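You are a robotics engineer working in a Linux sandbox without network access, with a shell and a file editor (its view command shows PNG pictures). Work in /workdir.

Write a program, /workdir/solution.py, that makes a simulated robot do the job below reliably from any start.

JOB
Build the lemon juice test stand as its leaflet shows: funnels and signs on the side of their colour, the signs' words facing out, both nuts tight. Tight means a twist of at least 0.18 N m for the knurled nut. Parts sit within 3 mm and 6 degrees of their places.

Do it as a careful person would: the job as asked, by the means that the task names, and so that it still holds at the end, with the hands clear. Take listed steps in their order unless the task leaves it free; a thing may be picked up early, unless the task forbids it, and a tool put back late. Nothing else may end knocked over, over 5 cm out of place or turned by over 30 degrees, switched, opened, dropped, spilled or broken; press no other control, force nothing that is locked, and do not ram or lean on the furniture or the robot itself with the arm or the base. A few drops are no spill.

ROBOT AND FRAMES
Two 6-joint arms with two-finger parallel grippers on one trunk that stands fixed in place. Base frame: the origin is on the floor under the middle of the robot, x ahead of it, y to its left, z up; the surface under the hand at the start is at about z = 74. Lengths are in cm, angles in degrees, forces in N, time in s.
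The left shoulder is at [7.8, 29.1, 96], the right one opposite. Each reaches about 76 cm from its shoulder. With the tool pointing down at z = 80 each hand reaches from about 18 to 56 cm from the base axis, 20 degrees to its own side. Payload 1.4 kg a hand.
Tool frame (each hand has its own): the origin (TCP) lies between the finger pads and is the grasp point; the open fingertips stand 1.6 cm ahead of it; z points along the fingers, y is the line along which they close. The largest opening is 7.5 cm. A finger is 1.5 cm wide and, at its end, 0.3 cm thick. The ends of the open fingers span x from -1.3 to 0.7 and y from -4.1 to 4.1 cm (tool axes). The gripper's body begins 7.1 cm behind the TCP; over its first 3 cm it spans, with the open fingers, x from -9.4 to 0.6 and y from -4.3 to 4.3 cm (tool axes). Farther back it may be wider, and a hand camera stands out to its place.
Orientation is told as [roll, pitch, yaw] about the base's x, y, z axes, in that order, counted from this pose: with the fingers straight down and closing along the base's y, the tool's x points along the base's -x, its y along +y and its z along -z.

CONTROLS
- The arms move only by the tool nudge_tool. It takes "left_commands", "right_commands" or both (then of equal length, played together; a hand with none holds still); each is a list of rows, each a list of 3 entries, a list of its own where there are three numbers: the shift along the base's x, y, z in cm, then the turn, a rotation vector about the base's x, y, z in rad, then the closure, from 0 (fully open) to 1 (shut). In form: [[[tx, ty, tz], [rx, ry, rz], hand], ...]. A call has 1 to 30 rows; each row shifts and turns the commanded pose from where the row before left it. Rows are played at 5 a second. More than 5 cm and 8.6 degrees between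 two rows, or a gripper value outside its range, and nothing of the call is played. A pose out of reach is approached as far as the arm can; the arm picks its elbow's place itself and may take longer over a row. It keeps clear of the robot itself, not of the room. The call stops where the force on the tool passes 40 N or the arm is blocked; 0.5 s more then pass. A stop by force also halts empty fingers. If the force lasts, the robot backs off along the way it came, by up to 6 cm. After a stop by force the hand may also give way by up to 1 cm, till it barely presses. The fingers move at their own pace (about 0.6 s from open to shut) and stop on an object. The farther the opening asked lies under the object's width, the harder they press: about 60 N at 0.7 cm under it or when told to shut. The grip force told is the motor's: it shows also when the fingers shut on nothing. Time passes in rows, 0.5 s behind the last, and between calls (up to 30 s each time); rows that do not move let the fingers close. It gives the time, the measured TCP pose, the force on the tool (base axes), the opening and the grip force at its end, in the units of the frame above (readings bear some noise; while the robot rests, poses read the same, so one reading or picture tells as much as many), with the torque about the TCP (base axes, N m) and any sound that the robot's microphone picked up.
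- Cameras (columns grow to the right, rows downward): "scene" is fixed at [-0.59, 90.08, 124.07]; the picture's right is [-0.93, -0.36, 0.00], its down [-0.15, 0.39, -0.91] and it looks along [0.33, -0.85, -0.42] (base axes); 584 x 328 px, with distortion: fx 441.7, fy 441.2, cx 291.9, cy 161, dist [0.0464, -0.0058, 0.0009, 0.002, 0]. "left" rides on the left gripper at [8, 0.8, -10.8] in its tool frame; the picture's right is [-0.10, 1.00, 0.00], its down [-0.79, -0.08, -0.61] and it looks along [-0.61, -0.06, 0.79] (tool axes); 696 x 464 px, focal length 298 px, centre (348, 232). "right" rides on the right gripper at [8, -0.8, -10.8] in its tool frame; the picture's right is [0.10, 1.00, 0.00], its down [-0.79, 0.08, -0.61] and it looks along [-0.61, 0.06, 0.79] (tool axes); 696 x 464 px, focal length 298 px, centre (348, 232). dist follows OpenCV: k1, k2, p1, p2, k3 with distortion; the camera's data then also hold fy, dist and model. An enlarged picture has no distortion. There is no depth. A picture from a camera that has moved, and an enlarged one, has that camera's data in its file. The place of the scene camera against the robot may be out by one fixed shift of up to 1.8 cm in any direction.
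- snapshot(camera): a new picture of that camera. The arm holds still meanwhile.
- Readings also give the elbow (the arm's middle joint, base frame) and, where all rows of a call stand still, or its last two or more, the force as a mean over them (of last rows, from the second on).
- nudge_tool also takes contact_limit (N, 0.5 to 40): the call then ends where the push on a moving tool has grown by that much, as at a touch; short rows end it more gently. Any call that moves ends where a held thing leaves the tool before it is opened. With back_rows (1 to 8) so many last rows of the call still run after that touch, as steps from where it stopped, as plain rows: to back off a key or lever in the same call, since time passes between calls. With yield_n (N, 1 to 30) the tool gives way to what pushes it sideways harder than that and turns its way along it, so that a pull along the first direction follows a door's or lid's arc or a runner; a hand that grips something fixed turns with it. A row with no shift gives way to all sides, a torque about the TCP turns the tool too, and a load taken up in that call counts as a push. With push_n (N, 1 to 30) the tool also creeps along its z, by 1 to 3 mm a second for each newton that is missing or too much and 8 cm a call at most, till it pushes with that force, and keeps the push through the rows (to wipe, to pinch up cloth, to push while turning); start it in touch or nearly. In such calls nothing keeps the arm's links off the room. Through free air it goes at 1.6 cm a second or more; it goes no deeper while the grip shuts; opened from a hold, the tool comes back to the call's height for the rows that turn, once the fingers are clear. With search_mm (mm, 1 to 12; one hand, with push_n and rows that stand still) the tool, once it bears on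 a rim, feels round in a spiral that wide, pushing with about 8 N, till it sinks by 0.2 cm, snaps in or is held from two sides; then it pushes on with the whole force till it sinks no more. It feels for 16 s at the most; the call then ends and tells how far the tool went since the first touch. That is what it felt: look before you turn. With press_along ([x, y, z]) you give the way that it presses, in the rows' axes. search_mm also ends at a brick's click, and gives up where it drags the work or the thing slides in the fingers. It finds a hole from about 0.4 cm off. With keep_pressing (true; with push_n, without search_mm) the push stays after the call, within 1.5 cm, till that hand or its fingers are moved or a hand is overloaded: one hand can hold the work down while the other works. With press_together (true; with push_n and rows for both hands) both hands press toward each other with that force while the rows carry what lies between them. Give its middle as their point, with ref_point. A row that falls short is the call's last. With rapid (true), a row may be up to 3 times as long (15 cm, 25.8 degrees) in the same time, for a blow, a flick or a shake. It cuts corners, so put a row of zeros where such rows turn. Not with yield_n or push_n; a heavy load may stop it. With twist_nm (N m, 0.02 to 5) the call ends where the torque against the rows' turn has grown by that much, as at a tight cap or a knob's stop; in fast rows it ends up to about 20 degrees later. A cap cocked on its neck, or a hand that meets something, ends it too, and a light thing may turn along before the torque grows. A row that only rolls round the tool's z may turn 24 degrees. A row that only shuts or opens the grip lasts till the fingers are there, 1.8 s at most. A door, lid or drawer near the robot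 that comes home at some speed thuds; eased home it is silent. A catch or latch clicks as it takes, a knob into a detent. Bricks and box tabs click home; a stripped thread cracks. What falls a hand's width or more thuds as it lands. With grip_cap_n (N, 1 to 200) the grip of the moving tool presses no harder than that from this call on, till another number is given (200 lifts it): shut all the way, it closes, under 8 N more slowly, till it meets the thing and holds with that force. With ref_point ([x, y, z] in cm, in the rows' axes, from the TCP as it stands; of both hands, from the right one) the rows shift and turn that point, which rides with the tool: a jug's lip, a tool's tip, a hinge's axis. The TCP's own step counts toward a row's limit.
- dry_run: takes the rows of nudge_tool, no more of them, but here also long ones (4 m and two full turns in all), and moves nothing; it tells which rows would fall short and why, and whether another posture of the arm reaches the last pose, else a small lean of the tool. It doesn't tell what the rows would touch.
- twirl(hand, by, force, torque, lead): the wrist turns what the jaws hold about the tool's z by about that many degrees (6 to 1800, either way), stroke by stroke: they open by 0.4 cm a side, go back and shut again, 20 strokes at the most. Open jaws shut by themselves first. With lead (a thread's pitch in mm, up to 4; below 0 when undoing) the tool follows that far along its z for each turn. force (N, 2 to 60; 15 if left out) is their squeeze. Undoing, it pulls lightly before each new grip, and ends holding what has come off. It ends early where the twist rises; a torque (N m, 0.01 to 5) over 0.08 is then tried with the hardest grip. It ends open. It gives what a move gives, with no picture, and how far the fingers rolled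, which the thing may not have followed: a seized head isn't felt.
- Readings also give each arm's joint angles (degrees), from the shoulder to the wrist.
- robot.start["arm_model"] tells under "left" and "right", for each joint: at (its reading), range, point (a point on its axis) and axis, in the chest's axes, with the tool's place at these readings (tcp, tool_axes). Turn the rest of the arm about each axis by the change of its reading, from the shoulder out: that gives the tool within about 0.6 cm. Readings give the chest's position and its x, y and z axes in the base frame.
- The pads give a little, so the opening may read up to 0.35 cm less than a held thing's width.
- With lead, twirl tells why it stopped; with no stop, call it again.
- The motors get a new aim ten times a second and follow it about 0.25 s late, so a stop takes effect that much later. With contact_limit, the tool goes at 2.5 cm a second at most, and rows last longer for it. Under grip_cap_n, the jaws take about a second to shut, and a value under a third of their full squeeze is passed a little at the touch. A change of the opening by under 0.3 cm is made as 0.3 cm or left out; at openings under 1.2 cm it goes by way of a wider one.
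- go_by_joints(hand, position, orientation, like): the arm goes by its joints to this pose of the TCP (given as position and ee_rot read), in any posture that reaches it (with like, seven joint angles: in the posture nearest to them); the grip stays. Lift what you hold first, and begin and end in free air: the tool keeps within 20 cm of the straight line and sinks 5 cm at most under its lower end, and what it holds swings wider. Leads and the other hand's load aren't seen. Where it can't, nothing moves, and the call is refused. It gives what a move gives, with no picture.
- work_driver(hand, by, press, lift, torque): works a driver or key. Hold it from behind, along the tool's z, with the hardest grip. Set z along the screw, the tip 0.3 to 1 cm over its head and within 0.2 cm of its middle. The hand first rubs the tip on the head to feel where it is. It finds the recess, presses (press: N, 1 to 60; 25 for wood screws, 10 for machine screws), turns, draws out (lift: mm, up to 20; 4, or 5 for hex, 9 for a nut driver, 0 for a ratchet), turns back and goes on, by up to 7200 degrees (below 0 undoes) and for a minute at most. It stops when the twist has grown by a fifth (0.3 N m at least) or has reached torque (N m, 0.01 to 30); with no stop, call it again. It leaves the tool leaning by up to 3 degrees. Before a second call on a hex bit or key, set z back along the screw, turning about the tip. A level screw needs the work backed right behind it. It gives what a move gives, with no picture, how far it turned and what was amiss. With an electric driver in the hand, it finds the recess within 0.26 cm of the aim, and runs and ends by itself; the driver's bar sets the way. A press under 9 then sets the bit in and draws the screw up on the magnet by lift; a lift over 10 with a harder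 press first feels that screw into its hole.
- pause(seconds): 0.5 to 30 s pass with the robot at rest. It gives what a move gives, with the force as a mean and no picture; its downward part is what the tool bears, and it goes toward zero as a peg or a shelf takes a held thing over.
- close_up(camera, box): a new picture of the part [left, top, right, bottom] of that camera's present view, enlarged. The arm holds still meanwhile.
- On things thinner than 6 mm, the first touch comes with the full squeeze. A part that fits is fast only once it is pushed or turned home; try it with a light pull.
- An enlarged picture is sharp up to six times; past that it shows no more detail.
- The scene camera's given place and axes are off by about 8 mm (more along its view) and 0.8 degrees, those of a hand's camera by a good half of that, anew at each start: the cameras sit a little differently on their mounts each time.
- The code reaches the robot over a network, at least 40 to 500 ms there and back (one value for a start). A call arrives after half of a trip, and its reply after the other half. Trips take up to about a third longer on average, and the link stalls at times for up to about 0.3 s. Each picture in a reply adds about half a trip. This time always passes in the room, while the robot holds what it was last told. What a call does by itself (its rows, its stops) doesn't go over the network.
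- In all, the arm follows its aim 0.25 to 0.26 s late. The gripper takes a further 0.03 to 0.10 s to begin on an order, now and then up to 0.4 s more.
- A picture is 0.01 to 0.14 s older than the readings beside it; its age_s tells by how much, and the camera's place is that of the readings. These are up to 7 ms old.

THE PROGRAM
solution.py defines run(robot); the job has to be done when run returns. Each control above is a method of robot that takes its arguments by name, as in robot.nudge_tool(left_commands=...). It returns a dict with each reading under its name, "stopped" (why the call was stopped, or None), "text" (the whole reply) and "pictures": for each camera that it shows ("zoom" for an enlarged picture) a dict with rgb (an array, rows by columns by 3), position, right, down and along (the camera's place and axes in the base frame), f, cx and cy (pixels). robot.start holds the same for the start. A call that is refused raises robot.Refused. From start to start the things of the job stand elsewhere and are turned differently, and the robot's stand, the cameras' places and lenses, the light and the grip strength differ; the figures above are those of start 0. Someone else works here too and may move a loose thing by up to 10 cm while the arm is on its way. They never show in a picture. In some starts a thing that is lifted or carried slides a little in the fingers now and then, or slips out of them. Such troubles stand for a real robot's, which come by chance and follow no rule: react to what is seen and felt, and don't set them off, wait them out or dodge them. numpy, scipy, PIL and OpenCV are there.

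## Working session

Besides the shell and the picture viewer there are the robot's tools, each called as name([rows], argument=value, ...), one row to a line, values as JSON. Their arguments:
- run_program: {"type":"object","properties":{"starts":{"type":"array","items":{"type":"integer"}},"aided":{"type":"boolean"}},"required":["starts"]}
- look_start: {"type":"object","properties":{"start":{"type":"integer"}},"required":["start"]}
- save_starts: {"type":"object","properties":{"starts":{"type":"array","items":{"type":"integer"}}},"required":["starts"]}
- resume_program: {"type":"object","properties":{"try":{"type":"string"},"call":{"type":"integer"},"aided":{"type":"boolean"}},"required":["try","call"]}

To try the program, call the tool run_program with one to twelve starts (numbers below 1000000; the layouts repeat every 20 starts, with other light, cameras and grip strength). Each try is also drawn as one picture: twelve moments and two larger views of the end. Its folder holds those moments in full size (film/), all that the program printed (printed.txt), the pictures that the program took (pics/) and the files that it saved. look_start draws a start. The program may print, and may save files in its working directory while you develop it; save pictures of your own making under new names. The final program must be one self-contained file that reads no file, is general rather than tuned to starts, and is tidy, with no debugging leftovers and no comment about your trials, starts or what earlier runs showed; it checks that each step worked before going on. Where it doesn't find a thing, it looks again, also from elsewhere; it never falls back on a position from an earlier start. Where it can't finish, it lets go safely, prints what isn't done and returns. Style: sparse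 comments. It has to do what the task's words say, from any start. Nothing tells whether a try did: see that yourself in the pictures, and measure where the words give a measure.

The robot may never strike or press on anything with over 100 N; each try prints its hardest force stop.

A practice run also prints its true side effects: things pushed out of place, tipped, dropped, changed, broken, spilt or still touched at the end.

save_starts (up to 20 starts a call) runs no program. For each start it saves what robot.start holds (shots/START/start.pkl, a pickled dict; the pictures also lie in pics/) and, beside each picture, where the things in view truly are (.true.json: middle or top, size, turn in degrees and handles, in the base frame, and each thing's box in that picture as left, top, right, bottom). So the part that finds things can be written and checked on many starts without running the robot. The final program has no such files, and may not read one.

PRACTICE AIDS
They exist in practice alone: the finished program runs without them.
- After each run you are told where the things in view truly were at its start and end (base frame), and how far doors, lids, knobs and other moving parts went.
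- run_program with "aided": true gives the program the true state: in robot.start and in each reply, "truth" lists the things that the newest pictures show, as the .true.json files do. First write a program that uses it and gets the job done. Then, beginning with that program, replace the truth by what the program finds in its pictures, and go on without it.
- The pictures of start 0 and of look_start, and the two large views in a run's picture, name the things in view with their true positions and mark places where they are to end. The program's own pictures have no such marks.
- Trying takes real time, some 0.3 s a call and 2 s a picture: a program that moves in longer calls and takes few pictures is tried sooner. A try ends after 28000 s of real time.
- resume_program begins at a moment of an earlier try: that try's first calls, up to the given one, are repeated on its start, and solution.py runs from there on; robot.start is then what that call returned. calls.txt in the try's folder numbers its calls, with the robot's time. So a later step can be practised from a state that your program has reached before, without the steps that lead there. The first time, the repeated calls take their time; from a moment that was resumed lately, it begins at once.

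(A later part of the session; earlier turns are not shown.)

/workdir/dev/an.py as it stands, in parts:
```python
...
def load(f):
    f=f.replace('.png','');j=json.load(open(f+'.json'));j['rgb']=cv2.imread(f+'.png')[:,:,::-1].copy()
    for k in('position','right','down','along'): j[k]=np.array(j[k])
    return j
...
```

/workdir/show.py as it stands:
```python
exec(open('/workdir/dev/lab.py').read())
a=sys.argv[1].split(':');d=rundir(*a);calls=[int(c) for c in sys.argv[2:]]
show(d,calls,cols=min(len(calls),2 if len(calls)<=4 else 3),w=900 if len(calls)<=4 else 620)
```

```bash
cd /workdir && cat src/c_shapes.py src/d_vision.py
```

```text
# ---------------------------------------------------------------- shapes of the parts and of the hand

def edge(a, b, n, inset=0.1):
    """Edge samples: rows of a point and the direction of the edge there."""
    a, b = np.array(a, float), np.array(b, float)
    inset = min(inset, 0.5 / norm(b - a))
    points = a + np.linspace(inset, 1 - inset, n)[:, None] * (b - a)
    return np.hstack([points, np.tile((b - a) / norm(b - a), (n, 1))])


def frame(hx, hy, z, counts, x=0.0, y=0.0):
    c = [(x - hx, y - hy, z), (x + hx, y - hy, z), (x + hx, y + hy, z), (x - hx, y + hy, z)]
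    return np.vstack([edge(c[i], c[(i + 1) % 4], counts[i % 2]) for i in range(4)])


def uprights(hx, hy, z0, z1, n, x=0.0, y=0.0):
    return np.vstack([edge((x + i * hx, y + j * hy, z0), (x + i * hx, y + j * hy, z1), n)
                      for i in (-1, 1) for j in (-1, 1)])


def circle(r, z, n, x=0.0, y=0.0):
    return np.hstack([ring(r, z, n, x, y), ring(1, 0, n)[:, [1, 0, 2]] * [-1, 1, 0]])


def creases(corners, spacing):
    """Edge samples of a convex body, each followed by the normals of the two faces that meet there."""
    hull, found = ConvexHull(corners), []
    for i, k in np.ndindex(hull.neighbors.shape):
        normals = hull.equations[[i, hull.neighbors[i, k]], :3]
        if i < hull.neighbors[i, k] and normals[0] @ normals[1] < 0.999:
            a, b = corners[np.delete(hull.simplices[i], k)]
            found += [np.r_[row, normals.ravel()] for row in edge(a, b, int(norm(b - a) / spacing))]
    return np.array(found)


def grid(xs, ys, zs):
    return np.array(list(itertools.product(xs, ys, zs)), float)


class Shape:
    """A part with its origin in the middle of its foot; it looks the same after a turn by period (0: any turn).

    spots show its colour. Flanks (round walls, as r0, z0, r1, z1) and creases count only where they bound its outline."""

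    def __init__(self, solids, edges, spots, flanks=(), period=0, creases=np.zeros((0, 12))):
        self.solids, self.edges, self.spots = solids, np.vstack([np.zeros((0, 6)), *edges]), spots
        self.flanks, self.period, self.creases = flanks, period, creases
        corners = np.vstack([s.corners for s in solids])
        self.height, self.radius = corners[:, 2].max(), norm(corners[:, :2]).max()
        self.skin = np.vstack([s.skin(1.3) for s in solids])

    def outline(self, eye):
        facing = np.einsum("nij,nj->ni", self.creases[:, 6:].reshape(-1, 2, 3), eye - self.creases[:, :3])
        found = [self.edges, self.creases[facing.prod(1) < 0, :6]]
        for r0, z0, r1, z1 in self.flanks:
            c = (r0 + (r1 - r0) / (z1 - z0) * (eye[2] - z0)) / max(norm(eye[:2]), 1e-6)
            if abs(c) < 0.95:
                for a in np.arctan2(eye[1], eye[0]) + np.arccos(c) * np.array([1, -1]):
                    u = np.array([np.cos(a), np.sin(a)])
                    found.append(edge([*r0 * u, z0], [*r1 * u, z1], int(2.5 * np.hypot(z1 - z0, r1 - r0)) + 1))
        return np.vstack(found)


SLAB_TOP, SLOT_X, SLOT_Y, SOCKET_X, RING_X, ROW_Y = 2.2, 10.8, -4.2, 12.5, 5.2, 1.0
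POST_WOOD, POST_TOP, BRIDGE_TOP, FUNNEL_TOP, NUT_TOP = 11.8, 14.0, 1.2, 5.4, 1.6
CONE_RIB = [(2.4, 0), (2.4, 0.9), (2.4, 1.85), (2.32, 2.43), (2.14, 3.04), (1.86, 3.65), (1.48, 4.25), (0.98, 4.86), (0.36, 5.32)]


def on_leaflet(y, up):
    return 0.5 * up, y, 0.4 + 0.866 * up


def make_shapes():
    both = (-1, 1)
    slab = Shape(
        [block((-14.8, 14.8), (-6, 6), (0, SLAB_TOP))],
        [frame(14.8, 6, SLAB_TOP, (36, 14))]
        + [frame(2.86, 0.26, SLAB_TOP, (9, 1), s * SLOT_X, SLOT_Y) for s in both]
        + [frame(0.945, 0.945, SLAB_TOP, (4, 4), s * SOCKET_X, ROW_Y) for s in both]
        + [circle(r, SLAB_TOP, 28, s * RING_X, ROW_Y) for s in both for r in (2.675, 2.13)],
        grid((-13.8, -9.5, -1.5, 1.5, 9.5, 13.8), (-5.3, -2, 4.8), [SLAB_TOP]), period=360)
    bridge = Shape(
        [block((-14.2, 14.2), (-2.8, 2.8), (0, BRIDGE_TOP))],
        [frame(14.19, 2.79, z, (40, 12)) for z in (0, BRIDGE_TOP)]
        + [circle(r, BRIDGE_TOP, n, s * x, 0) for s in both for r, x, n in ((1.89, RING_X, 32), (0.355, SOCKET_X, 12))],
        grid((-13.5, -11, -8.5, -2, 0, 2, 8.5, 11, 13.5), (-2.1, 0, 2.1), [BRIDGE_TOP]), period=180)
    plate = np.vstack([grid((-2.8, 2.8), (-0.2, 0.2), (0.12, 4.6)), grid((-2.68, 2.68), (-0.08, 0.08), [0])])
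    sign = Shape(
        [Solid(plate)], [], np.vstack([grid((-2.4, -1.2, 0, 1.2, 2.4), [0], (1.5, 4.3)), grid((-2.5, 2.5), [0], (2.4, 3.4))]),
        period=360, creases=creases(plate, 0.19))
    post = Shape(
        [block((-0.9, 0.9), (-0.9, 0.9), (0, POST_WOOD)), drum((0.3, POST_WOOD), (0.3, 13.85), (0.2, POST_TOP))],
        [uprights(0.895, 0.895, 0.1, POST_WOOD, 16), frame(0.895, 0.895, POST_WOOD, (4, 4)), frame(0.9, 0.9, 0.1, (5, 5)),
         circle(0.2, POST_TOP + 0.02, 8)],
        grid([0], [0], np.linspace(3.5, 11, 10)), [(0.293, POST_WOOD, 0.293, 13.85)], 90)
    glass = Shape(
        [drum((1.87, 0), (2.2, 7.6))],
        [circle(2.2, 7.6, 40), circle(1.95, 7.6, 30), circle(1.87, 0, 36)]
        + [circle(1.87 + 0.043 * z, z, 12) for z in (1.6, 2.64, 3.68, 4.72)],
        np.vstack([ring(1.2, z, 5) for z in (1.2, 3, 5, 6.8)]), [(1.87, 0, 2.2, 7.6)])
    nut = Shape(
        [drum((0.8, 0), (1.22, 0.3), (1.22, NUT_TOP))],
        [circle(1.21, NUT_TOP, 36), circle(0.341, NUT_TOP, 20), circle(1.22, 0.3, 36)],
        np.vstack([ring(0.8, NUT_TOP, 8), ring(0.6, 0.5, 4)]), [(1.26, 0.3, 1.26, NUT_TOP)])
    funnel = Shape(
        [drum((1.83, 0), (1.83, 2.34)), drum((1.83, 2.34), (4.25, 4.19), (4.25, FUNNEL_TOP)),
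         block((-0.7, 0.7), (-6.1, -4.1), (4.34, 5.33))],
        [circle(4.25, FUNNEL_TOP, 56), circle(3.935, FUNNEL_TOP, 40), circle(4.25, 4.19, 40), circle(1.83, 0, 32),
         frame(0.697, 0.95, 5.33, (4, 6), 0, -5.15), frame(0.697, 0.95, 4.34, (4, 6), 0, -5.15),
         uprights(0.697, 0, 4.34, 5.33, 2, 0, -6.1)],
        ring(3.4, 5.0, 14), [(1.83, 0, 1.83, 2.34), (1.83, 2.34, 4.25, 4.19)], 360)
    sieve = Shape(
        [drum((3.4, 0), (3.8, 1)), drum((4.3, 1.0), (4.3, 1.3)), block((-0.66, 0.66), (-0.66, 0.66), (1, 3.0))],
        [circle(4.3, 1.3, 56), circle(3.54, 1.3, 40), circle(4.3, 1.0, 30), frame(0.503, 0.503, 3.2, (4, 4)),
         frame(0.664, 0.664, 3.0, (3, 3)), uprights(0.664, 0.664, 1.3, 3.0, 6)],
        np.vstack([ring(3.9, 1.3, 12), ring(1.8, 0.5, 6)]), period=90)
    ribs = np.stack([ring(r, z, 12) for r, z in CONE_RIB], 1)
    socket = Shape([block((-2, 2), (-2, 2), (0, 1))], [frame(0.69, 0.69, 0, (8, 8))], None)
    cone = Shape(
        [Solid(np.vstack([*ribs, ring(2.4, 0, 24)]))],
        [circle(2.395, 0, 72)] + [edge(a, b, 2 if a[2] < 3 else 1, 0.25) for rib in ribs for a, b in zip(rib, rib[1:])],
        np.vstack([ring(1.6, 1, 6), ring(1.3, 3, 6), ring(0.3, 4.6, 2)]), period=90)
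    rack = Shape(
        [block((-8.5, 8.5), (-5, 5), (0, 2.4))], [frame(8.5, 5, 2.4, (20, 12)), frame(8.5, 5, 0, (20, 12))],
        grid([0], [0], [2.4]), period=360)
    board = [on_leaflet(y, up) for y, up in ((-21, 0), (21, 0), (21, 29.7), (-21, 29.7))]
    leaflet = Shape(
        [Solid(board + [(x, y, 0) for x in (0, 17) for y in (-21, 21)])],
        [edge(board[i - 1], board[i], 30, 0.03) for i in range(4)], None, period=360)
    return dict(leaflet=leaflet, slab=slab, bridge=bridge, sign=sign, post=post, glass=glass, nut=nut,
                funnel=funnel, sieve=sieve, cone=cone, socket=socket, rack=rack)


def joined(*placed):
    """One shape out of several, given as (kind, offset)."""
    solids = [Solid(s.corners + offset) for kind, offset in placed for s in SHAPES[kind].solids]
    edges = [SHAPES[kind].edges + np.pad(offset, (0, 3)) for kind, offset in placed]
    folds = np.vstack([SHAPES[kind].creases + np.pad(offset, (0, 9)) for kind, offset in placed])
    return Shape(solids, edges, None, period=360, creases=folds)


SHAPES = make_shapes()
SHAPES["frame"] = joined(("slab", np.zeros(3)), *(("post", np.array([s * SOCKET_X, ROW_Y, SLAB_TOP - 1.6])) for s in (-1, 1)))


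def finger_back(z):
    return -0.67 - 0.95 * (1.6 - z)


def finger_thickness(z):
    return np.interp(z, (-7.1, -6, -1, 1.6), (2.4, 2.2, 0.6, 0.25))


def finger_solid(z0, z1, s):
    return Solid([(x, s * y, z) for z in (z0, z1) for x in (finger_back(z), 0.6) for y in (0, finger_thickness(z))])


FINGERS = {s: [finger_solid(1.6, -1, s), finger_solid(-1, -7.1, s)] for s in (-1, 1)}
PALM = block((-9.4, 0.8), (-5.5, 5.5), (-13, -7))
WRIST = block((-8.4, -0.4), (-4, 4), (-24, -13))
CAMERA = Solid(np.vstack([grid((7, 10.2), (-2.4, 2.4), (-13.2, -10)), grid([0], (-1.6, 1.6), (-16.5, -14.3))]))


def hand_solids(T, opening):
    return [(PALM, T), (WRIST, T)] + [(f, T @ shift(y=s * opening / 2)) for s in (-1, 1) for f in FINGERS[s]]


def finger_edges(opening):
    """The outline of both fingertips as the hand's own camera sees it."""
    found = []
    for s in (-1, 1):
        y = s * (opening / 2 + 0.12)
        found += [edge((finger_back(1.6), y, 1.6), (finger_back(-2), y, -2), 14),
                  edge((finger_back(1.6), y, 1.6), (0.6, y, 1.6), 6, 0.2),
                  edge((0.6, y, 1.6), (0.6, y + s * 0.25, 1.6), 4, 0.35),
                  edge((0.6, y + s * 0.25, 1.6), (0.6, y + s * 0.6, -1), 12)]
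    return np.vstack(found)


def hand_balls(side, opening):
    """Balls (x, y, z, radius, 1 for the fingers' ends) that fill the hand and its camera."""
    balls = []
    for z in (1.5, 0.7, -0.2, -1.2, -2.4, -3.8, -5.3):
        half = finger_thickness(z) / 2
        for x in np.linspace(0.6 - half, finger_back(z) + half, 2 if z > 1 else 3 if z > -2 else 4):
            balls += [(x, s * (opening / 2 + half), z, half, z > -2) for s in (-1, 1)]
    balls += [(x, y, z, 1.6, 0) for x in (-7.8, -5.5, -3.2, -0.9) for y in (-4.2, -1.4, 1.4, 4.2) for z in (-8.7, -11.2)]
    balls += [(-4.4, 0, z, 4, 0) for z in (-13.5, -17)]
    balls += [(8.6, 0.8 * side, -11.6, 1.8, 0)] + [(8.6 - d, 0.8 * side, -11.6 - 0.45 * d, 0.9, 0) for d in (2, 4, 6, 8)]
    return np.array(balls)


class Part:
    def __init__(self, kind, pose, colour=None):
        self.kind, self.pose, self.colour = kind, pose, colour or kind
        self.shape = SHAPES[kind]
        self.name = f"{colour} {kind}" if colour else kind
        self.done = self.keyed = False
        self.setbacks = []

    def solids(self, pose=None):
        return [(s, self.pose if pose is None else pose) for s in self.shape.solids]


# ---------------------------------------------------------------- fitting shapes to pictures

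def sample(image, uv):
    uv = np.asarray(uv, np.float32)
    flat = uv.reshape(-1, 2)
    padded = np.resize(flat, (-(-len(flat) // 1000), 1000, 2))
    out = cv2.remap(image, padded, None, cv2.INTER_LINEAR, borderMode=cv2.BORDER_REPLICATE)
    return out.reshape((-1,) + image.shape[2:])[:len(flat)].reshape(uv.shape[:-1] + image.shape[2:])


class Eye:
    """A hand's camera at some pose."""
    f, centre, size = 298.0, np.array([347.5, 231.5]), np.array([696, 464])

    def __init__(self, pose):
        self.set_pose(pose)

    def set_pose(self, pose):
        self.pose, self.inverse, self.eye = pose, inv(pose), pose[:3, 3]

    def project(self, points):
        p = apply(self.inverse, points)
        return p[..., :2] / np.maximum(p[..., 2:], 0.5) * self.f + self.centre

    def inside(self, uv, border=3):
        return ((uv > border) & (uv < self.size - 1 - border)).all(-1)

    def sees(self, points, solids, slack=-0.15):
        seen = np.ones(len(points), bool)
        for solid, T in solids:
            back = inv(T)
            seen &= ~solid.hides(apply(back, self.eye), apply(back, points), -slack)
        return seen

    def scale(self, point):
        return self.f / norm(point - self.eye)


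class View(Eye):
    """A picture of a hand's camera, with the place it was taken from."""

    def __init__(self, picture, arm, hands):
        super().__init__(arm.tool @ arm.camera_mount())
        self.rgb, self.size = picture["rgb"], np.array(picture["rgb"].shape[1::-1])
        self.f, self.centre = picture["f"], np.array([picture["cx"], picture["cy"]]) - 0.5
        self.arm, self.posture, self.hands = arm, arm.q, hands

    def smooth(self):
        return cv2.GaussianBlur(self.rgb.astype(np.float32), (0, 0), 0.7)


class Fit:
    """Finds the pose at which a shape's edges lie on the edges in some views.

    The pose may depart from the guess by spread @ z, with z of unit variance.
    """

    def __init__(self, shape, guess, spread, views, others=(), search=True):
        self.shape, self.guess, self.views = shape, guess, views
        self.spread = np.diag(spread) if np.ndim(spread) == 1 else spread
        self.blockers = [list(others) + v.hands for v in views]
        self.images = [v.smooth() for v in views]
        starts = [(np.zeros(6), 2)] + [(z, 0) for z in (self.search() if search else [])]
        self.match, self.weakest, self.z, self.count, self.doubt = max(
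            (self.refine(*start) for start in starts), key=lambda fit: fit[0] + 0.5 * fit[1] - 0.003 * fit[2] @ fit[2])
        self.pose = self.pose_at(self.z)
        self.good = self.weakest > 0.33 and self.count > 15

    def pose_at(self, z):
        return moved(self.guess, z @ self.spread.T)

    def samples(self, T):
        """For each view, the visible edge samples in the shape's frame."""
        found = []
        for view, blockers in zip(self.views, self.blockers):
            eye = apply(inv(T), view.eye)
            E = self.shape.outline(eye)
            for solid in self.shape.solids:
                E = E[~solid.hides(eye, E[:, :3], -0.04)]
            P = apply(T, E[:, :3])
            found.append(E[view.inside(view.project(P), 5) & view.sees(P, blockers, -0.1)])
        return found

    @staticmethod
    def across(view, T, E):
        u = view.project(apply(T, E[:, :3]))
        t = view.project(apply(T, E[:, :3] + 0.01 * E[:, 3:])) - u
        t /= norm(t)[..., None] + 1e-12
        return u, t[..., ::-1] * [1, -1]

    def search(self):
        rng = np.random.default_rng(0)
        sets = [(v, E[::len(E) // 70 + 1]) for v, E in zip(self.views, self.samples(self.guess)) if len(E) > 8]
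        if not sets:
            return []
        maps = [self.edge_maps(v) for v, _ in sets]
        zs = np.vstack([np.zeros(6), rng.normal(size=(2500, 6)) * 1.15])
        for blur, keep in ((2.6, 40), (1.6, 12), (0.9, 1)):
            poses, score = self.pose_at(zs), 0
            for (view, E), (zoom, layers) in zip(sets, maps):
                u, n = self.across(view, poses, E)
                layer = np.round(np.arctan2(n[..., 1], n[..., 0]) * 8 / np.pi).astype(int) % 8
                soft = cv2.GaussianBlur(cv2.dilate(layers, np.ones((3, 3)), iterations=int(blur)), (0, 0), blur)
                pixel = np.clip(np.round((u + 0.5) * zoom - 0.5), 0, np.array(soft.shape[1::-1]) - 1).astype(int)
                score = score + soft[pixel[..., 1], pixel[..., 0], layer].sum(1)
            score = score / sum(len(E) for _, E in sets) - 0.003 * (zs ** 2).sum(1)
            best = zs[np.argsort(-score)[:keep]]
            jitter = min(0.4, 0.09 * blur / np.abs(self.spread[:3]).max())
            zs = np.vstack([best, best[rng.integers(keep, size=1200)] + rng.normal(size=(1200, 6)) * jitter])
        return best

    def edge_maps(self, view):
        zoom = min(1.0, 10 / view.scale(self.guess[:3, 3]))
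        image = cv2.resize(view.smooth(), None, fx=zoom, fy=zoom, interpolation=cv2.INTER_AREA)
        gy, gx = np.gradient(np.log(image + 15), axis=(0, 1))
        xx, xy, yy = (gx * gx).sum(-1), (gx * gy).sum(-1), (gy * gy).sum(-1)
        strength, way = np.sqrt(xx + yy), np.arctan2(2 * xy, xx - yy)
        facing = np.maximum(np.cos(way[..., None] - np.arange(8, dtype=np.float32) * np.float32(np.pi / 4)), 0)
        return zoom, (strength ** 2 / (strength ** 2 + 0.06 ** 2))[..., None] * facing

    def nearest_edges(self, image, u, n, reach):
        s = np.arange(-reach - 1, reach + 1.01, 0.5)
        along = n[:, ::-1] * [1, -1]
        line = sum(sample(image, (u + k * along)[:, None] + s[:, None] * n[:, None]) for k in (-2, -0.7, 0.7, 2)) / 4
        step = norm(line[:, 2:] - line[:, :-2])
        contrast = step / (norm(line[:, 1:-1]) + 25)
        s, rows = s[1:-1], np.arange(len(u))
        peak = (step[:, 1:-1] >= step[:, :-2]) & (step[:, 1:-1] >= step[:, 2:])
        worth = np.sqrt(contrast[:, 1:-1]) * np.exp(-(s[1:-1] / reach) ** 2) * peak
        i = worth.argmax(1) + 1
        a, b, c = step[rows, i - 1], step[rows, i], step[rows, i + 1]
        offset = s[i] + 0.25 * np.clip((a - c) / np.minimum(a - 2 * b + c, -1e-6), -1, 1)
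        strength = contrast[rows, i] * (worth.max(1) > 0)
        return offset, strength ** 2 / (strength ** 2 + 0.02 ** 2)

    def refine(self, z, skip):
        """From a start near the answer: the share of edges that match, their number, z and its doubt."""
        for width in (0.3, 0.22, 0.15, 0.1, 0.07, 0.07)[skip:]:
            poses = self.pose_at(z + np.vstack([np.zeros(6), 1e-3 * np.eye(6)]))
            rows = []
            for view, image, E in zip(self.views, self.images, self.samples(poses[0])):
                if len(E):
                    u, n = self.across(view, poses, E)
                    scale = view.scale(poses[0, :3, 3])
                    reach = max(width * scale, 1.5 + 8 * width)
                    offset, weight = self.nearest_edges(image, u[0], n[0], reach)
                    slope = ((u[1:] - u[0]) * n[0]).sum(-1).T / 1e-3
                    noise = np.hypot(0.5, 0.015 * scale)
                    rows.append(np.column_stack([slope / noise, offset / noise, weight, np.full(len(E), reach / noise / 4)]))
            if not rows:
                return 0.0, 0.0, z, 0, np.full(6, np.inf)
            rows = np.vstack(rows)
            A, b, weight, soft = rows[:, :6], rows[:, 6], rows[:, 7], rows[:, 8]
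            dz = np.zeros(6)
            for _ in range(5):
                w = 0.3 * weight / (1 + ((b - A @ dz) / soft) ** 2)
                H = A.T @ (A * w[:, None]) + np.eye(6)
                dz = np.linalg.solve(H, A.T @ (w * b) - z)
            z = z + dz
        hits = weight * np.exp(-0.5 * ((b - A @ dz) / 1.5) ** 2)
        weakest = eigh(A.T @ (A * hits[:, None]) + 10 * np.eye(6), A.T @ A + 10 * np.eye(6))[0][0]
        return hits.mean(), weakest, z, len(rows), np.sqrt(np.diag(self.spread @ np.linalg.inv(H) @ self.spread.T))


def spread_in(frame_pose, pose, sigmas):
    """A spread given along the axes of, and about the origin of, another frame."""
    R, arm = frame_pose[:3, :3], pose[:3, 3] - frame_pose[:3, 3]
    L = np.zeros((6, 6))
    L[:3, :3], L[3:, 3:] = R, R
    L[:3, 3:] = np.radians(np.cross(R.T, arm).T)
    return L * sigmas
```

```bash
cd /workdir && cat src/g_find.py; grep -n "stroke\|gap\|TRUE\|tighten\|see nut\|base bridge" runs/038_start2/say.txt | tail -80 | cut -c1-220
```

```text
# ---------------------------------------------------------------- finding things by colour

ANY = 9.0
# Ranges of log red/green, log blue/green and log green, each less that of the table's wood.
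COLOURS = dict(
    table=((-0.05, 0.07), (-0.12, 0.07), (-ANY, ANY)),
    red=((0.35, ANY), (-0.15, ANY), (-ANY, ANY)),
    blue=((-ANY, -0.3), (0.45, ANY), (-ANY, ANY)),
    cone=((-ANY, -0.03), (-ANY, -0.4), (-ANY, ANY)),
    nut=((-0.12, 0.45), (-ANY, -0.14), (-ANY, ANY)),
    bridge=((0.03, 0.26), (0.02, 0.28), (-1.3, -0.15)),
    post=((0.08, 0.32), (-0.12, 0.24), (-ANY, -0.5)),
    sieve=((-0.27, -0.1), (0.2, 0.45), (-0.9, ANY)),
    slab=((-0.27, -0.1), (0.2, 0.45), (-0.9, ANY)),
    glass=((-0.24, -0.025), (0.05, 0.4), (-0.8, ANY)))
RACK_SIGNS, RACK_POSTS = (4.4, -3.15, 1.4), (3.6, 2.65, 0.4)


def likeness(tint, colour):
    low, high = np.array(COLOURS[colour], np.float32).T
    return np.clip(0.5 + (np.minimum(tint - low, high - tint) / np.float32([0.03, 0.04, 0.2])).min(-1), 0, 1)


def wood_of(views):
    points = grid(np.arange(36, 62, 1.5), np.arange(-42, 52, 1.5), [TABLE])
    tints = []
    for view in views:
        uv = view.project(points)
        tints.append(chroma(sample(view.rgb, uv[view.inside(uv) & view.sees(points, view.hands, 0.5)])))
    return np.median(np.vstack(tints), 0)


def uncovered(view, solids, area=None):
    """1 where the picture shows none of the solids, none of the hands and nothing beyond the area."""
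    mask = np.ones(view.rgb.shape[:2], np.uint8)
    if area:
        v, u = np.indices(mask.shape)
        rays = np.dstack([u - view.centre[0], v - view.centre[1], np.full(u.shape, view.f)]) @ view.pose[:3, :3].T
        x, y, _ = (view.eye + rays * (TABLE - view.eye[2]) / np.minimum(rays[..., 2:], -1)).transpose(2, 0, 1)
        mask[(x < area[0]) | (x > area[1]) | (y < area[2]) | (y > area[3])] = 0
    for solid, T in view.hands + solids:
        corners = apply(T, solid.corners)
        if apply(view.inverse, corners)[:, 2].max() > 1:
            cv2.fillConvexPoly(mask, cv2.convexHull(view.project(corners).round().astype(np.int32)), 0)
    mask[[0, -1]] = mask[:, [0, -1]] = 0
    return cv2.erode(mask, np.ones((5, 5))).astype(np.float32)


class Poll:
    """Asks the views that have a point in sight whether they see a colour there."""

    def __init__(self, views, colour, solids, area=None):
        self.views, self.maps = views, []
        for view in views:
            mask = uncovered(view, solids, area)
            self.maps.append(np.dstack([likeness(chroma(view.smooth()) - view.arm.wood, colour) * mask, mask]))

    def __call__(self, points):
        """The share of the views that do, and the number of views."""
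        both = sum(sample(m, np.clip(v.project(points), -9, 999)) for v, m in zip(self.views, self.maps))
        return both[..., 0] / (both[..., 1] + 0.05), both[..., 1]

    def share(self, points):
        share, seen = self(points)
        return (share * seen).sum() / seen.sum() if seen.sum() >= 3 else np.nan


def peaks(poll, spots, area, solids, count, apart):
    """The likeliest places (score, x, y) in an area for a thing with these spots of colour."""
    xs, ys = np.arange(area[0], area[1], 0.5), np.arange(area[2], area[3], 0.5)
    cells = grid(xs, ys, [TABLE])
    likely = poll(cells[:, None] + spots[::len(spots) // 3 + 1])[0].mean(1) > 0.15
    score = np.zeros(len(cells))
    if likely.any():
        share, seen = poll(cells[likely, None] + spots)
        score[likely] = (share.mean(1) - 0.5 * share.std(1)) * (seen.mean(1) > 0.7)
    for solid, T in solids:
        score[solid.distance(apply(inv(T), cells + [0, 0, 1])) < 0.6] = 0
    score = ndimage.gaussian_filter(score.reshape(len(xs), len(ys)), 1).ravel()
    found = []
    for _ in range(count):
        near = norm(cells - cells[score.argmax()]) < apart
        top = np.maximum(score - 0.85 * score.max(), 0) * near + 1e-12
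        found.append((score.max(), *(top @ cells[:, :2] / top.sum())))
        score[near] = 0
    return found


def best_views(views, shape, pose, solids, count):
    def worth(view):
        points = apply(pose, shape.outline(apply(inv(pose), view.eye))[::3, :3])
        seen = view.inside(view.project(points)) & view.sees(points, view.hands + solids)
        return seen.mean() ** 3 * view.scale(pose[:3, 3])
    return sorted(views, key=worth, reverse=True)[:count]


def tab_yaw(poll, pose):
    yaws = np.arange(0, 360, 3.0)
    tab = grid((-0.4, 0.4), (-5.0, -5.8), [4.9])
    share, body = (poll(apply(standing(*pose[:3, 3], yaws), tab * [wide, 1, 1]))[0] for wide in (1, 4))
    return yaws[ndimage.gaussian_filter1d(share.mean(1) - 0.4 * body.mean(1), 1.5, mode="wrap").argmax()]


def find_bridge(views, area, solids):
    xs, ys = np.arange(area[0], area[1], 0.4), np.arange(area[2], area[3], 0.4)
    cells = grid(xs, ys, [TABLE + BRIDGE_TOP])
    share, _ = Poll(views, "bridge", solids)(cells)
    labels, count = ndimage.label(ndimage.binary_opening(share.reshape(len(xs), len(ys)) > 0.5, iterations=2))
    labels, _ = ndimage.label(ndimage.binary_dilation(labels, iterations=5))
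    inside = labels.ravel() * (share > 0.5)
    if not count or np.bincount(inside)[1:].max() < 300:
        return None
    points = cells[inside == np.bincount(inside)[1:].argmax() + 1, :2]
    middle, size, angle = cv2.minAreaRect(points.astype(np.float32))
    guess = standing(*middle, TABLE, angle + 90 * (size[1] > size[0]))
    fit = Fit(SHAPES["bridge"], guess, [0.5, 0.5, 0.05, 0, 0, 2], best_views(views, SHAPES["bridge"], guess, solids, 3), solids)
    return fit.pose if fit.match > 0.25 else None


def find_rack(views, area, solids):
    spots = grid([0], (-1.5, 0, 1.5), (3.0, 5.6))
    found = [peaks(Poll(views, colour, solids), spots, area, solids, 3, 5) for colour in ("red", "blue")]
    best = None
    for red, blue in itertools.product(*found):
        between = np.subtract(blue[1:], red[1:])
        if min(red[0], blue[0]) > 0.15 and abs(norm(between) - 2 * RACK_SIGNS[0]) < 2.5:
            guess = standing(*np.add(red[1:], blue[1:]) / 2, TABLE, np.degrees(np.arctan2(*between[::-1])))
            guess = guess @ shift(y=-RACK_SIGNS[1])
            shape = joined(("rack", np.zeros(3)), *((kind, T[:3, 3]) for kind, _, T in rack_seats()))
            fit = Fit(shape, guess, [0.6, 0.8, 0.05, 0, 0, 5], best_views(views, shape, guess, solids, 4), solids)
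            if fit.match > (best.match if best else 0.2):
                best = fit
    return best and best.pose


def rack_seats():
    return [(kind, colour, shift(s * x, y, z))
            for kind, colours, (x, y, z) in (("sign", ("red", "blue"), RACK_SIGNS), ("post", (None, None), RACK_POSTS))
            for s, colour in zip((-1, 1), colours)]


def find_table(views):
    """The table's bounds: front, back, right and left."""
    xs, ys = np.arange(10, 115, 0.5), np.arange(-80, 85, 0.5)
    share, _ = Poll(views, "table", [])(grid(xs, ys, [TABLE]))
    wood = ndimage.binary_opening(share.reshape(len(xs), len(ys)) > 0.45, iterations=2)
    rows, columns = xs[wood.sum(1) > 50], ys[wood.sum(0) > 30]
    return rows.min(), rows.max(), columns.min(), columns.max()


def find_leaflet(views, slab):
    """The leaflet's stand, found by its white lower edge on the wood."""
    solids = Part("slab", slab).solids()
    paper, wood = Poll(views, "slab", solids), Poll(views, "table", solids)
    rim = [(y, 0.6) for y in range(-20, 21, 4)] + [(y, up) for y in (-20.3, 20.3) for up in (3, 6)]
    beside = [(y, -0.7) for y in range(-20, 21, 4)] + [(y, up) for y in (-22, 22) for up in (0.5, 2, 4)]
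    rim, beside = (np.array([on_leaflet(*place) for place in places]) for places in (rim, beside))
    best = grid(slab[0, 3] + np.arange(6, 32), slab[1, 3] + np.arange(-24, 25, 2), np.arange(-24, 25, 4))
    for _ in range(2):
        poses = standing(best[:, 0], best[:, 1], TABLE, best[:, 2])
        score = paper(apply(poses, rim))[0].mean(1) + wood(apply(poses, beside))[0].mean(1)
        best = best[score.argmax()] + grid(np.arange(-1, 1.1, 0.25), np.arange(-3, 3.1, 0.5), np.arange(-4, 5))
    guess, shape = poses[score.argmax()], SHAPES["leaflet"]
    say('leaflet', score.max()) #dev
    return Fit(shape, guess, [0.4, 0.7, 0.1, 0, 0.7, 1], best_views(views, shape, guess, solids, 4), solids).pose


def find_loose(views, part, area, table, solids, count=1):
    """Poses at which upright parts like this one stand on the table."""
    shape, poses = part.shape, []
    poll = Poll(views, part.colour, solids, table if part.kind == "glass" else None)
    for score, x, y in peaks(poll, shape.spots, area, solids, count + 2, 1.6 * shape.radius):
        guess = standing(x, y)
        if part.kind == "funnel":
            guess = standing(x, y, TABLE, tab_yaw(poll, guess))
        spread = [0.35, 0.35, 0.03, 0, 0, dict(funnel=4, cone=10).get(part.kind, 0)]
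        fit = Fit(shape, guess, spread, best_views(views, shape, guess, solids, 3), solids)
        say('      cand', part.name, round(score, 2), round(fit.match, 2), round(fit.weakest, 2), fit.count, fit.pose[:2, 3]) #dev
        if score > 0.35 and fit.match > 0.27 and score + fit.match > 0.85:
            poses.append((score + fit.match, fit.pose))
    return [pose for _, pose in sorted(poses, key=lambda found: -found[0])[:count]]


167:    TRUE [('square post', [49.1, 39.6, 81.4], -84.0, 0), ('square post', [47.9, -3.8, 83.2], -95.0, 1)]
179:    TRUE [('square post', [49.1, 39.6, 81.4], -84.0, 0), ('square post', [48.1, -3.9, 81.6], -94.0, 1)]
182:    TRUE [('square post', [49.1, 39.6, 81.4], -84.0, 0), ('square post', [48.1, -3.7, 81.6], -94.0, 0)]
205:    TRUE [('square post', [49.8, 21.1, 81.6], -95.0, 1), ('square post', [48.1, -3.7, 81.6], -94.0, 0)]
208:    TRUE [('square post', [49.8, 21.2, 81.6], -95.0, 0), ('square post', [48.1, -3.7, 81.6], -94.0, 0)]
231:    TRUE [('funnel bridge', [49.0, 8.6, 87.0], -94.0, 1)]
234:    TRUE [('funnel bridge', [48.9, 8.8, 87.0], -94.0, 0)]
237:    see nut 0.85 0.75 83 [-0.26 -0.16  0.11  0.19  0.11  0.  ]
247:    see nut 0.88 0.81 83 [0.06 0.09 0.01 0.19 0.26 0.  ]
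249:    see nut 0.77 0.69 84 [ 0.1  -0.09 -0.25 -0.18 -0.2   0.  ]
257:    base bridge 0.77 0.64 221 [ 0.05 -0.05 -0.15  0.74  0.03  0.03]
261:    base bridge 0.76 0.65 206 [-0.05 -0.01 -0.    0.01 -0.07  0.08]
266:    base bridge 0.76 0.64 201 [ 0.03  0.05  0.02  0.02 -0.12 -0.15]
268:    TRUE [('knurled nut', [48.0, -3.7, 89.0], 7.0, 0), ('knurled nut', [30.6, 26.9, 74.8], -155.0, 0)]
269:    see nut 0.8 0.69 84 [ 0.05 -0.07  0.03  0.22 -0.04 -0.  ]
271:    TRUE [('knurled nut', [48.0, -3.8, 89.0], 7.0, 0), ('knurled nut', [30.6, 26.9, 74.8], -155.0, 0)]
272:    base bridge 0.85 0.75 172 [ 0.06 -0.09  0.03 -0.15  0.75 -0.01]
273:    see nut 0.79 0.71 84 [-0.01  0.01  0.02  0.09  0.16  0.  ]
274:    TRUE [('knurled nut', [48.0, -3.8, 89.0], 7.0, 0), ('knurled nut', [30.6, 26.9, 74.8], -155.0, 0)]
275:    base bridge 0.79 0.68 150 [-0.02 -0.06  0.01 -0.2  -0.13  0.07]
276:    see nut 0.8 0.64 84 [ 0.   -0.11  0.09  0.2   0.09 -0.  ]
277:    TRUE [('knurled nut', [48.0, -3.8, 89.0], 7.0, 0), ('knurled nut', [30.6, 26.9, 74.8], -155.0, 0)]
278:   gap 0.5912680442129442
279:   stroke 139 2.52 [0.05, -0.02, 0.07]
280:   stroke 139 2.52 [0.05, 0.02, 0.08]
281:   stroke 140 2.46 [0.08, -0.02, 0.08]
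282:    base bridge 0.87 0.57 148 [ 0.04  0.12 -0.04  0.6   0.14 -0.15]
283:    see nut 0.79 0.63 84 [ 0.05 -0.03 -0.01  0.11  0.07 -0.  ]
284:    TRUE [('knurled nut', [48.1, -3.8, 88.9], -52.0, 0), ('knurled nut', [30.6, 26.9, 74.8], -155.0, 0)]
285:   gap 0.6268766253068975
286:   stroke 139 2.35 [0.13, 0.03, 0.1]
287:   stroke 139 2.38 [0.12, 0.03, 0.07]
288:   stroke 139 2.38 [0.13, -0.02, 0.07]
289:    base bridge 0.87 0.63 147 [ 0.06 -0.01  0.   -0.01  0.07  0.27]
290:    see nut 0.79 0.61 84 [-0.02  0.11 -0.05  0.27  0.13  0.  ]
291:    TRUE [('knurled nut', [48.1, -3.7, 88.8], -107.0, 0), ('knurled nut', [30.6, 26.9, 74.8], -155.0, 0)]
292:   gap 0.4490687252265445
293:   stroke 139 2.38 [0.08, -0.04, 0.1]
294:   stroke 139 2.38 [0.09, 0.0, 0.12]
295:   stroke 139 2.38 [0.14, -0.04, 0.1]
296:    base bridge 0.88 0.73 147 [-0.01 -0.07 -0.05 -0.1   0.08  0.09]
297:    see nut 0.8 0.62 84 [ 0.01 -0.06  0.    0.19  0.06 -0.  ]
298:    TRUE [('knurled nut', [48.1, -3.7, 88.6], -152.0, 0), ('knurled nut', [30.6, 26.9, 74.8], -155.0, 0)]
299:   gap 0.35788070297512886
300:   stroke 139 2.38 [0.11, 0.02, 0.09]
301:   stroke 139 2.38 [0.14, -0.01, 0.12]
302:   stroke 139 2.35 [0.1, -0.04, 0.06]
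303:    base bridge 0.78 0.58 166 [ 0.06 -0.97  0.12 -0.25 -0.22 -0.23]
304:    see nut 0.58 0.46 82 [-0.13 -1.02 -0.07  0.25  0.07 -0.  ]
305:    TRUE [('knurled nut', [47.9, -4.7, 88.5], 164.0, 4), ('knurled nut', [30.6, 26.9, 74.8], -155.0, 0)]
306:   gap -0.0014558831362819769
307:   stroke 140 0.0 [0.08, -0.05, 0.07]
308:   stroke 140 0.0 [0.07, -0.01, 0.06]
309:   stroke 140 0.0 [0.1, 0.02, 0.08]
310:    base bridge 0.85 0.76 149 [-0.03 -0.12  0.   -0.03 -0.58 -0.55]
311:    see nut 0.58 0.45 79 [-0.09 -0.08  0.07  0.24  0.11  0.  ]
312:    TRUE [('knurled nut', [47.8, -4.7, 88.6], 163.0, 5), ('knurled nut', [30.6, 26.9, 74.8], -155.0, 0)]
313:   gap -0.04404500793132515
314:   stroke 140 0.0 [0.06, 0.01, 0.05]
315:   stroke 140 0.0 [0.07, -0.01, 0.08]
316:   stroke 140 0.0 [0.14, -0.02, 0.06]
317:    base bridge 0.87 0.74 126 [ 0.18  0.76 -0.07  0.08  0.71  0.38]
318:    see nut 0.76 0.57 84 [ 0.35  0.86  0.22  0.18  0.14 -0.  ]
319:    TRUE [('knurled nut', [48.1, -3.8, 88.5], 161.0, 0), ('knurled nut', [30.6, 26.9, 74.8], -155.0, 0)]
320:   gap 0.137619936238201
321:   stroke 140 0.0 [0.07, -0.03, 0.02]
322:   stroke 140 0.0 [0.13, -0.04, 0.07]
324:   stroke 140 0.0 [0.08, -0.05, 0.09]
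325:    base bridge 0.66 0.22 135 [-0.14  0.3   0.14 -0.44 -0.4  -0.34]
326:    see nut 0.81 0.62 84 [ 0.2   0.03  0.11  0.26  0.18 -0.  ]
327:    TRUE [('knurled nut', [48.1, -3.8, 88.5], 156.0, 0), ('knurled nut', [30.6, 26.9, 74.8], -155.0, 0)]
328:   gap 0.12954916097878877
329:   stroke 139 2.38 [0.12, 0.01, 0.11]
330:   stroke 139 2.38 [0.15, 0.01, 0.15]
331:   stroke 139 2.38 [0.05, 0.01, 0.14]
332:    base bridge 0.84 0.78 133 [ 0.03  0.14  0.02  0.04 -0.11 -0.25]
333:    see nut 0.78 0.6 84 [-0.17 -0.03  0.05  0.27  0.02  0.  ]
334:    TRUE [('knurled nut', [48.0, -3.8, 88.4], 119.0, 0), ('knurled nut', [30.6, 26.9, 74.8], -155.0, 0)]
335:   gap 0.05200226273834685
336:   stroke 138 2.49 [0.09, 0.03, 0.23]
```

```bash
cd /workdir && python3 - <<'E'
import pickle,numpy as np
np.set_printoptions(precision=2,suppress=True,linewidth=220)
L=pickle.load(open('runs/038_start2/log.pkl','rb'))
for i in range(432,472):
    n,kw,r=L[i]
    h='right' if 'right_commands' in kw or kw.get('camera')=='right' else 'left'
    rows=kw.get(h+'_commands')
    print(i,n,h,len(rows) if rows else '',rows[-1][2] if rows else '',r.get('time_s'),r.get(h+'_position'),r.get(h+'_ee_rot'),r.get(h+'_grip_width'),r.get(h+'_contact_force'),r.get('stopped'))
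E
python3 show.py 38:2 449 450 467 468
```

```text
432 snapshot right   None None None None None None
433 close_up right   None None None None None None
434 nudge_tool right 1 1.0 715.1 [48.48, -3.96, 90.45] [-2.5, -25.4, 103.3] 2.38 [-4.8, -1.8, 0.3] None
435 nudge_tool right 24 1.0 723.0 [47.3, -2.96, 90.14] [2.7, -18.3, -38.1] 2.38 [-8.6, -7.0, -0.3] None
436 nudge_tool right 1 1.0 723.8 [47.33, -2.99, 90.27] [3.1, -18.4, -38.4] 2.38 [8.0, 5.6, 4.1] None
437 nudge_tool right 1 0.4933333333333334 724.8 [47.18, -3.09, 90.07] [2.7, -18.2, -38.3] 3.78 [5.2, 3.9, 1.4] None
438 nudge_tool right 24 0.4933333333333334 730.2 [48.47, -4.14, 90.53] [-2.4, -25.2, 102.8] 3.78 [-9.9, -3.5, -3.1] None
439 nudge_tool right 1 1.0 732.2 [48.42, -4.19, 90.49] [-2.1, -25.1, 103.1] 2.38 [-10.7, -4.2, 0.3] None
440 nudge_tool right 24 1.0 739.6 [47.2, -2.88, 90.23] [3.0, -18.3, -38.0] 2.38 [-8.2, -7.0, -0.1] None
441 nudge_tool right 1 1.0 740.4 [47.26, -2.87, 90.36] [3.2, -18.3, -38.3] 2.38 [4.2, 2.5, 0.9] None
442 nudge_tool right 1 0.4933333333333334 741.4 [47.27, -2.88, 90.37] [3.2, -18.3, -38.3] 3.78 [3.2, 2.0, 0.9] None
443 nudge_tool right 24 0.4933333333333334 746.8 [48.64, -4.21, 90.51] [-2.4, -25.4, 102.8] 3.78 [-9.4, -3.3, -2.5] None
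444 nudge_tool right 1 1.0 748.7 [48.55, -4.26, 90.51] [-2.2, -25.3, 103.0] 2.38 [-9.4, -4.4, 0.9] None
445 nudge_tool right 24 1.0 756.9 [47.2, -3.02, 90.24] [3.1, -18.6, -38.1] 2.35 [-7.7, -6.3, -0.6] None
446 nudge_tool right 1 1.0 757.7 [47.18, -3.08, 90.37] [3.7, -18.8, -38.4] 2.35 [7.6, 5.5, 3.6] None
447 nudge_tool right 1 0.4933333333333334 758.7 [47.1, -3.15, 90.26] [3.5, -18.7, -38.3] 3.75 [6.3, 4.6, 0.6] None
448 nudge_tool right 24 0.4933333333333334 764.1 [48.85, -3.6, 91.46] [-4.1, -26.7, 103.8] 3.75 [-8.1, -2.6, -0.4] None
449 snapshot right   None None None None None None
450 close_up right   None None None None None None
451 nudge_tool right 1 1.0 767.6 [48.51, -3.79, 91.48] [-2.9, -27.0, 103.5] 0.0 [0.0, 1.7, 2.1] None
452 nudge_tool right 24 1.0 774.2 [47.64, -4.46, 91.03] [3.5, -20.0, -38.6] 0.0 [-8.2, -5.7, -0.1] None
453 nudge_tool right 1 1.0 775.0 [47.65, -4.66, 91.24] [3.7, -20.1, -38.9] 0.0 [7.4, 5.6, 3.4] None
454 nudge_tool right 1 0.4933333333333334 776.2 [47.69, -4.64, 91.26] [3.9, -20.2, -39.0] 3.81 [3.9, 1.9, 1.4] None
455 nudge_tool right 24 0.4933333333333334 781.8 [48.83, -4.59, 91.38] [-4.7, -26.9, 104.3] 3.81 [-10.0, -2.4, -0.3] None
456 nudge_tool right 1 1.0 784.6 [48.29, -4.73, 91.42] [-3.0, -27.0, 103.6] 0.0 [-4.0, -1.4, 3.5] None
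457 nudge_tool right 24 1.0 790.8 [47.73, -4.5, 91.03] [3.7, -20.1, -38.9] 0.0 [-7.7, -5.3, 1.1] None
458 nudge_tool right 1 1.0 791.6 [47.68, -4.59, 91.21] [4.0, -20.2, -39.2] 0.0 [8.6, 5.5, 4.4] None
459 nudge_tool right 1 0.4933333333333334 792.6 [47.7, -4.64, 91.23] [4.0, -20.4, -39.2] 3.81 [6.2, 3.5, 1.5] None
460 nudge_tool right 24 0.4933333333333334 798.1 [48.87, -4.64, 91.41] [-4.7, -26.9, 104.1] 3.81 [-6.5, -0.3, 1.2] None
461 nudge_tool right 1 1.0 800.9 [48.3, -4.8, 91.41] [-3.2, -27.0, 103.8] 0.0 [-4.0, -0.3, 3.7] None
462 nudge_tool right 24 1.0 807.1 [47.67, -4.54, 91.05] [3.6, -20.1, -38.7] 0.0 [-8.3, -6.3, 1.2] None
463 nudge_tool right 1 1.0 807.9 [47.59, -4.82, 91.22] [3.7, -20.1, -39.0] 0.0 [6.9, 4.5, 3.9] None
464 nudge_tool right 1 0.4933333333333334 808.9 [47.48, -4.96, 91.27] [3.6, -20.3, -38.9] 3.78 [6.9, 4.5, 4.1] None
465 nudge_tool right 24 0.4933333333333334 814.3 [48.84, -4.47, 91.4] [-4.7, -27.2, 104.2] 3.81 [-8.9, -2.7, -0.2] None
466 snapshot right   None None None None None None
467 close_up right   None None None None None None
468 nudge_tool right 1 1.0 818.2 [48.26, -4.73, 91.41] [-2.9, -27.1, 103.6] 0.0 [-9.8, -2.9, 0.9] None
469 nudge_tool right 24 1.0 824.8 [47.13, -4.72, 90.04] [2.5, -19.2, -38.3] 0.0 [-8.4, -5.9, -2.1] None
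470 nudge_tool right 1 1.0 825.6 [46.85, -5.14, 89.5] [1.6, -18.9, -38.2] 0.0 [7.1, 6.0, 1.4] None
471 nudge_tool right 1 0.4933333333333334 826.6 [46.8, -5.46, 89.71] [1.2, -19.3, -37.9] 3.78 [7.4, 6.1, 2.7] None[ WARN:0@0.914] global loadsave.cpp:275 findDecoder imread_('/workdir/runs/038_start2/p468.png'): can't open/read file: check file path/integrity
Traceback (most recent call last):
  File "/workdir/show.py", line 3, in <module>
    show(d,calls,cols=min(len(calls),2 if len(calls)<=4 else 3),w=900 if len(calls)<=4 else 620)
    ~~~~^^^^^^^^^^^^^^^^^^^^^^^^^^^^^^^^^^^^^^^^^^^^^^^^^^^^^^^^^^^^^^^^^^^^^^^^^^^^^^^^^^^^^^^^
  File "<string>", line 74, in show
  File "/workdir/mont.py", line 6, in mont
    h=int(w*464/696);s=min(w/im.shape[1],h/im.shape[0]);im=cv2.resize(im,None,fx=s,fy=s,interpolation=cv2.INTER_AREA if s<1 else cv2.INTER_CUBIC)
                             ^^^^^^^^
AttributeError: 'NoneType' object has no attribute 'shape'
```

```bash
cd /workdir && python3 show.py 38:2 432 433 449 450
```

```text
(no output)
```

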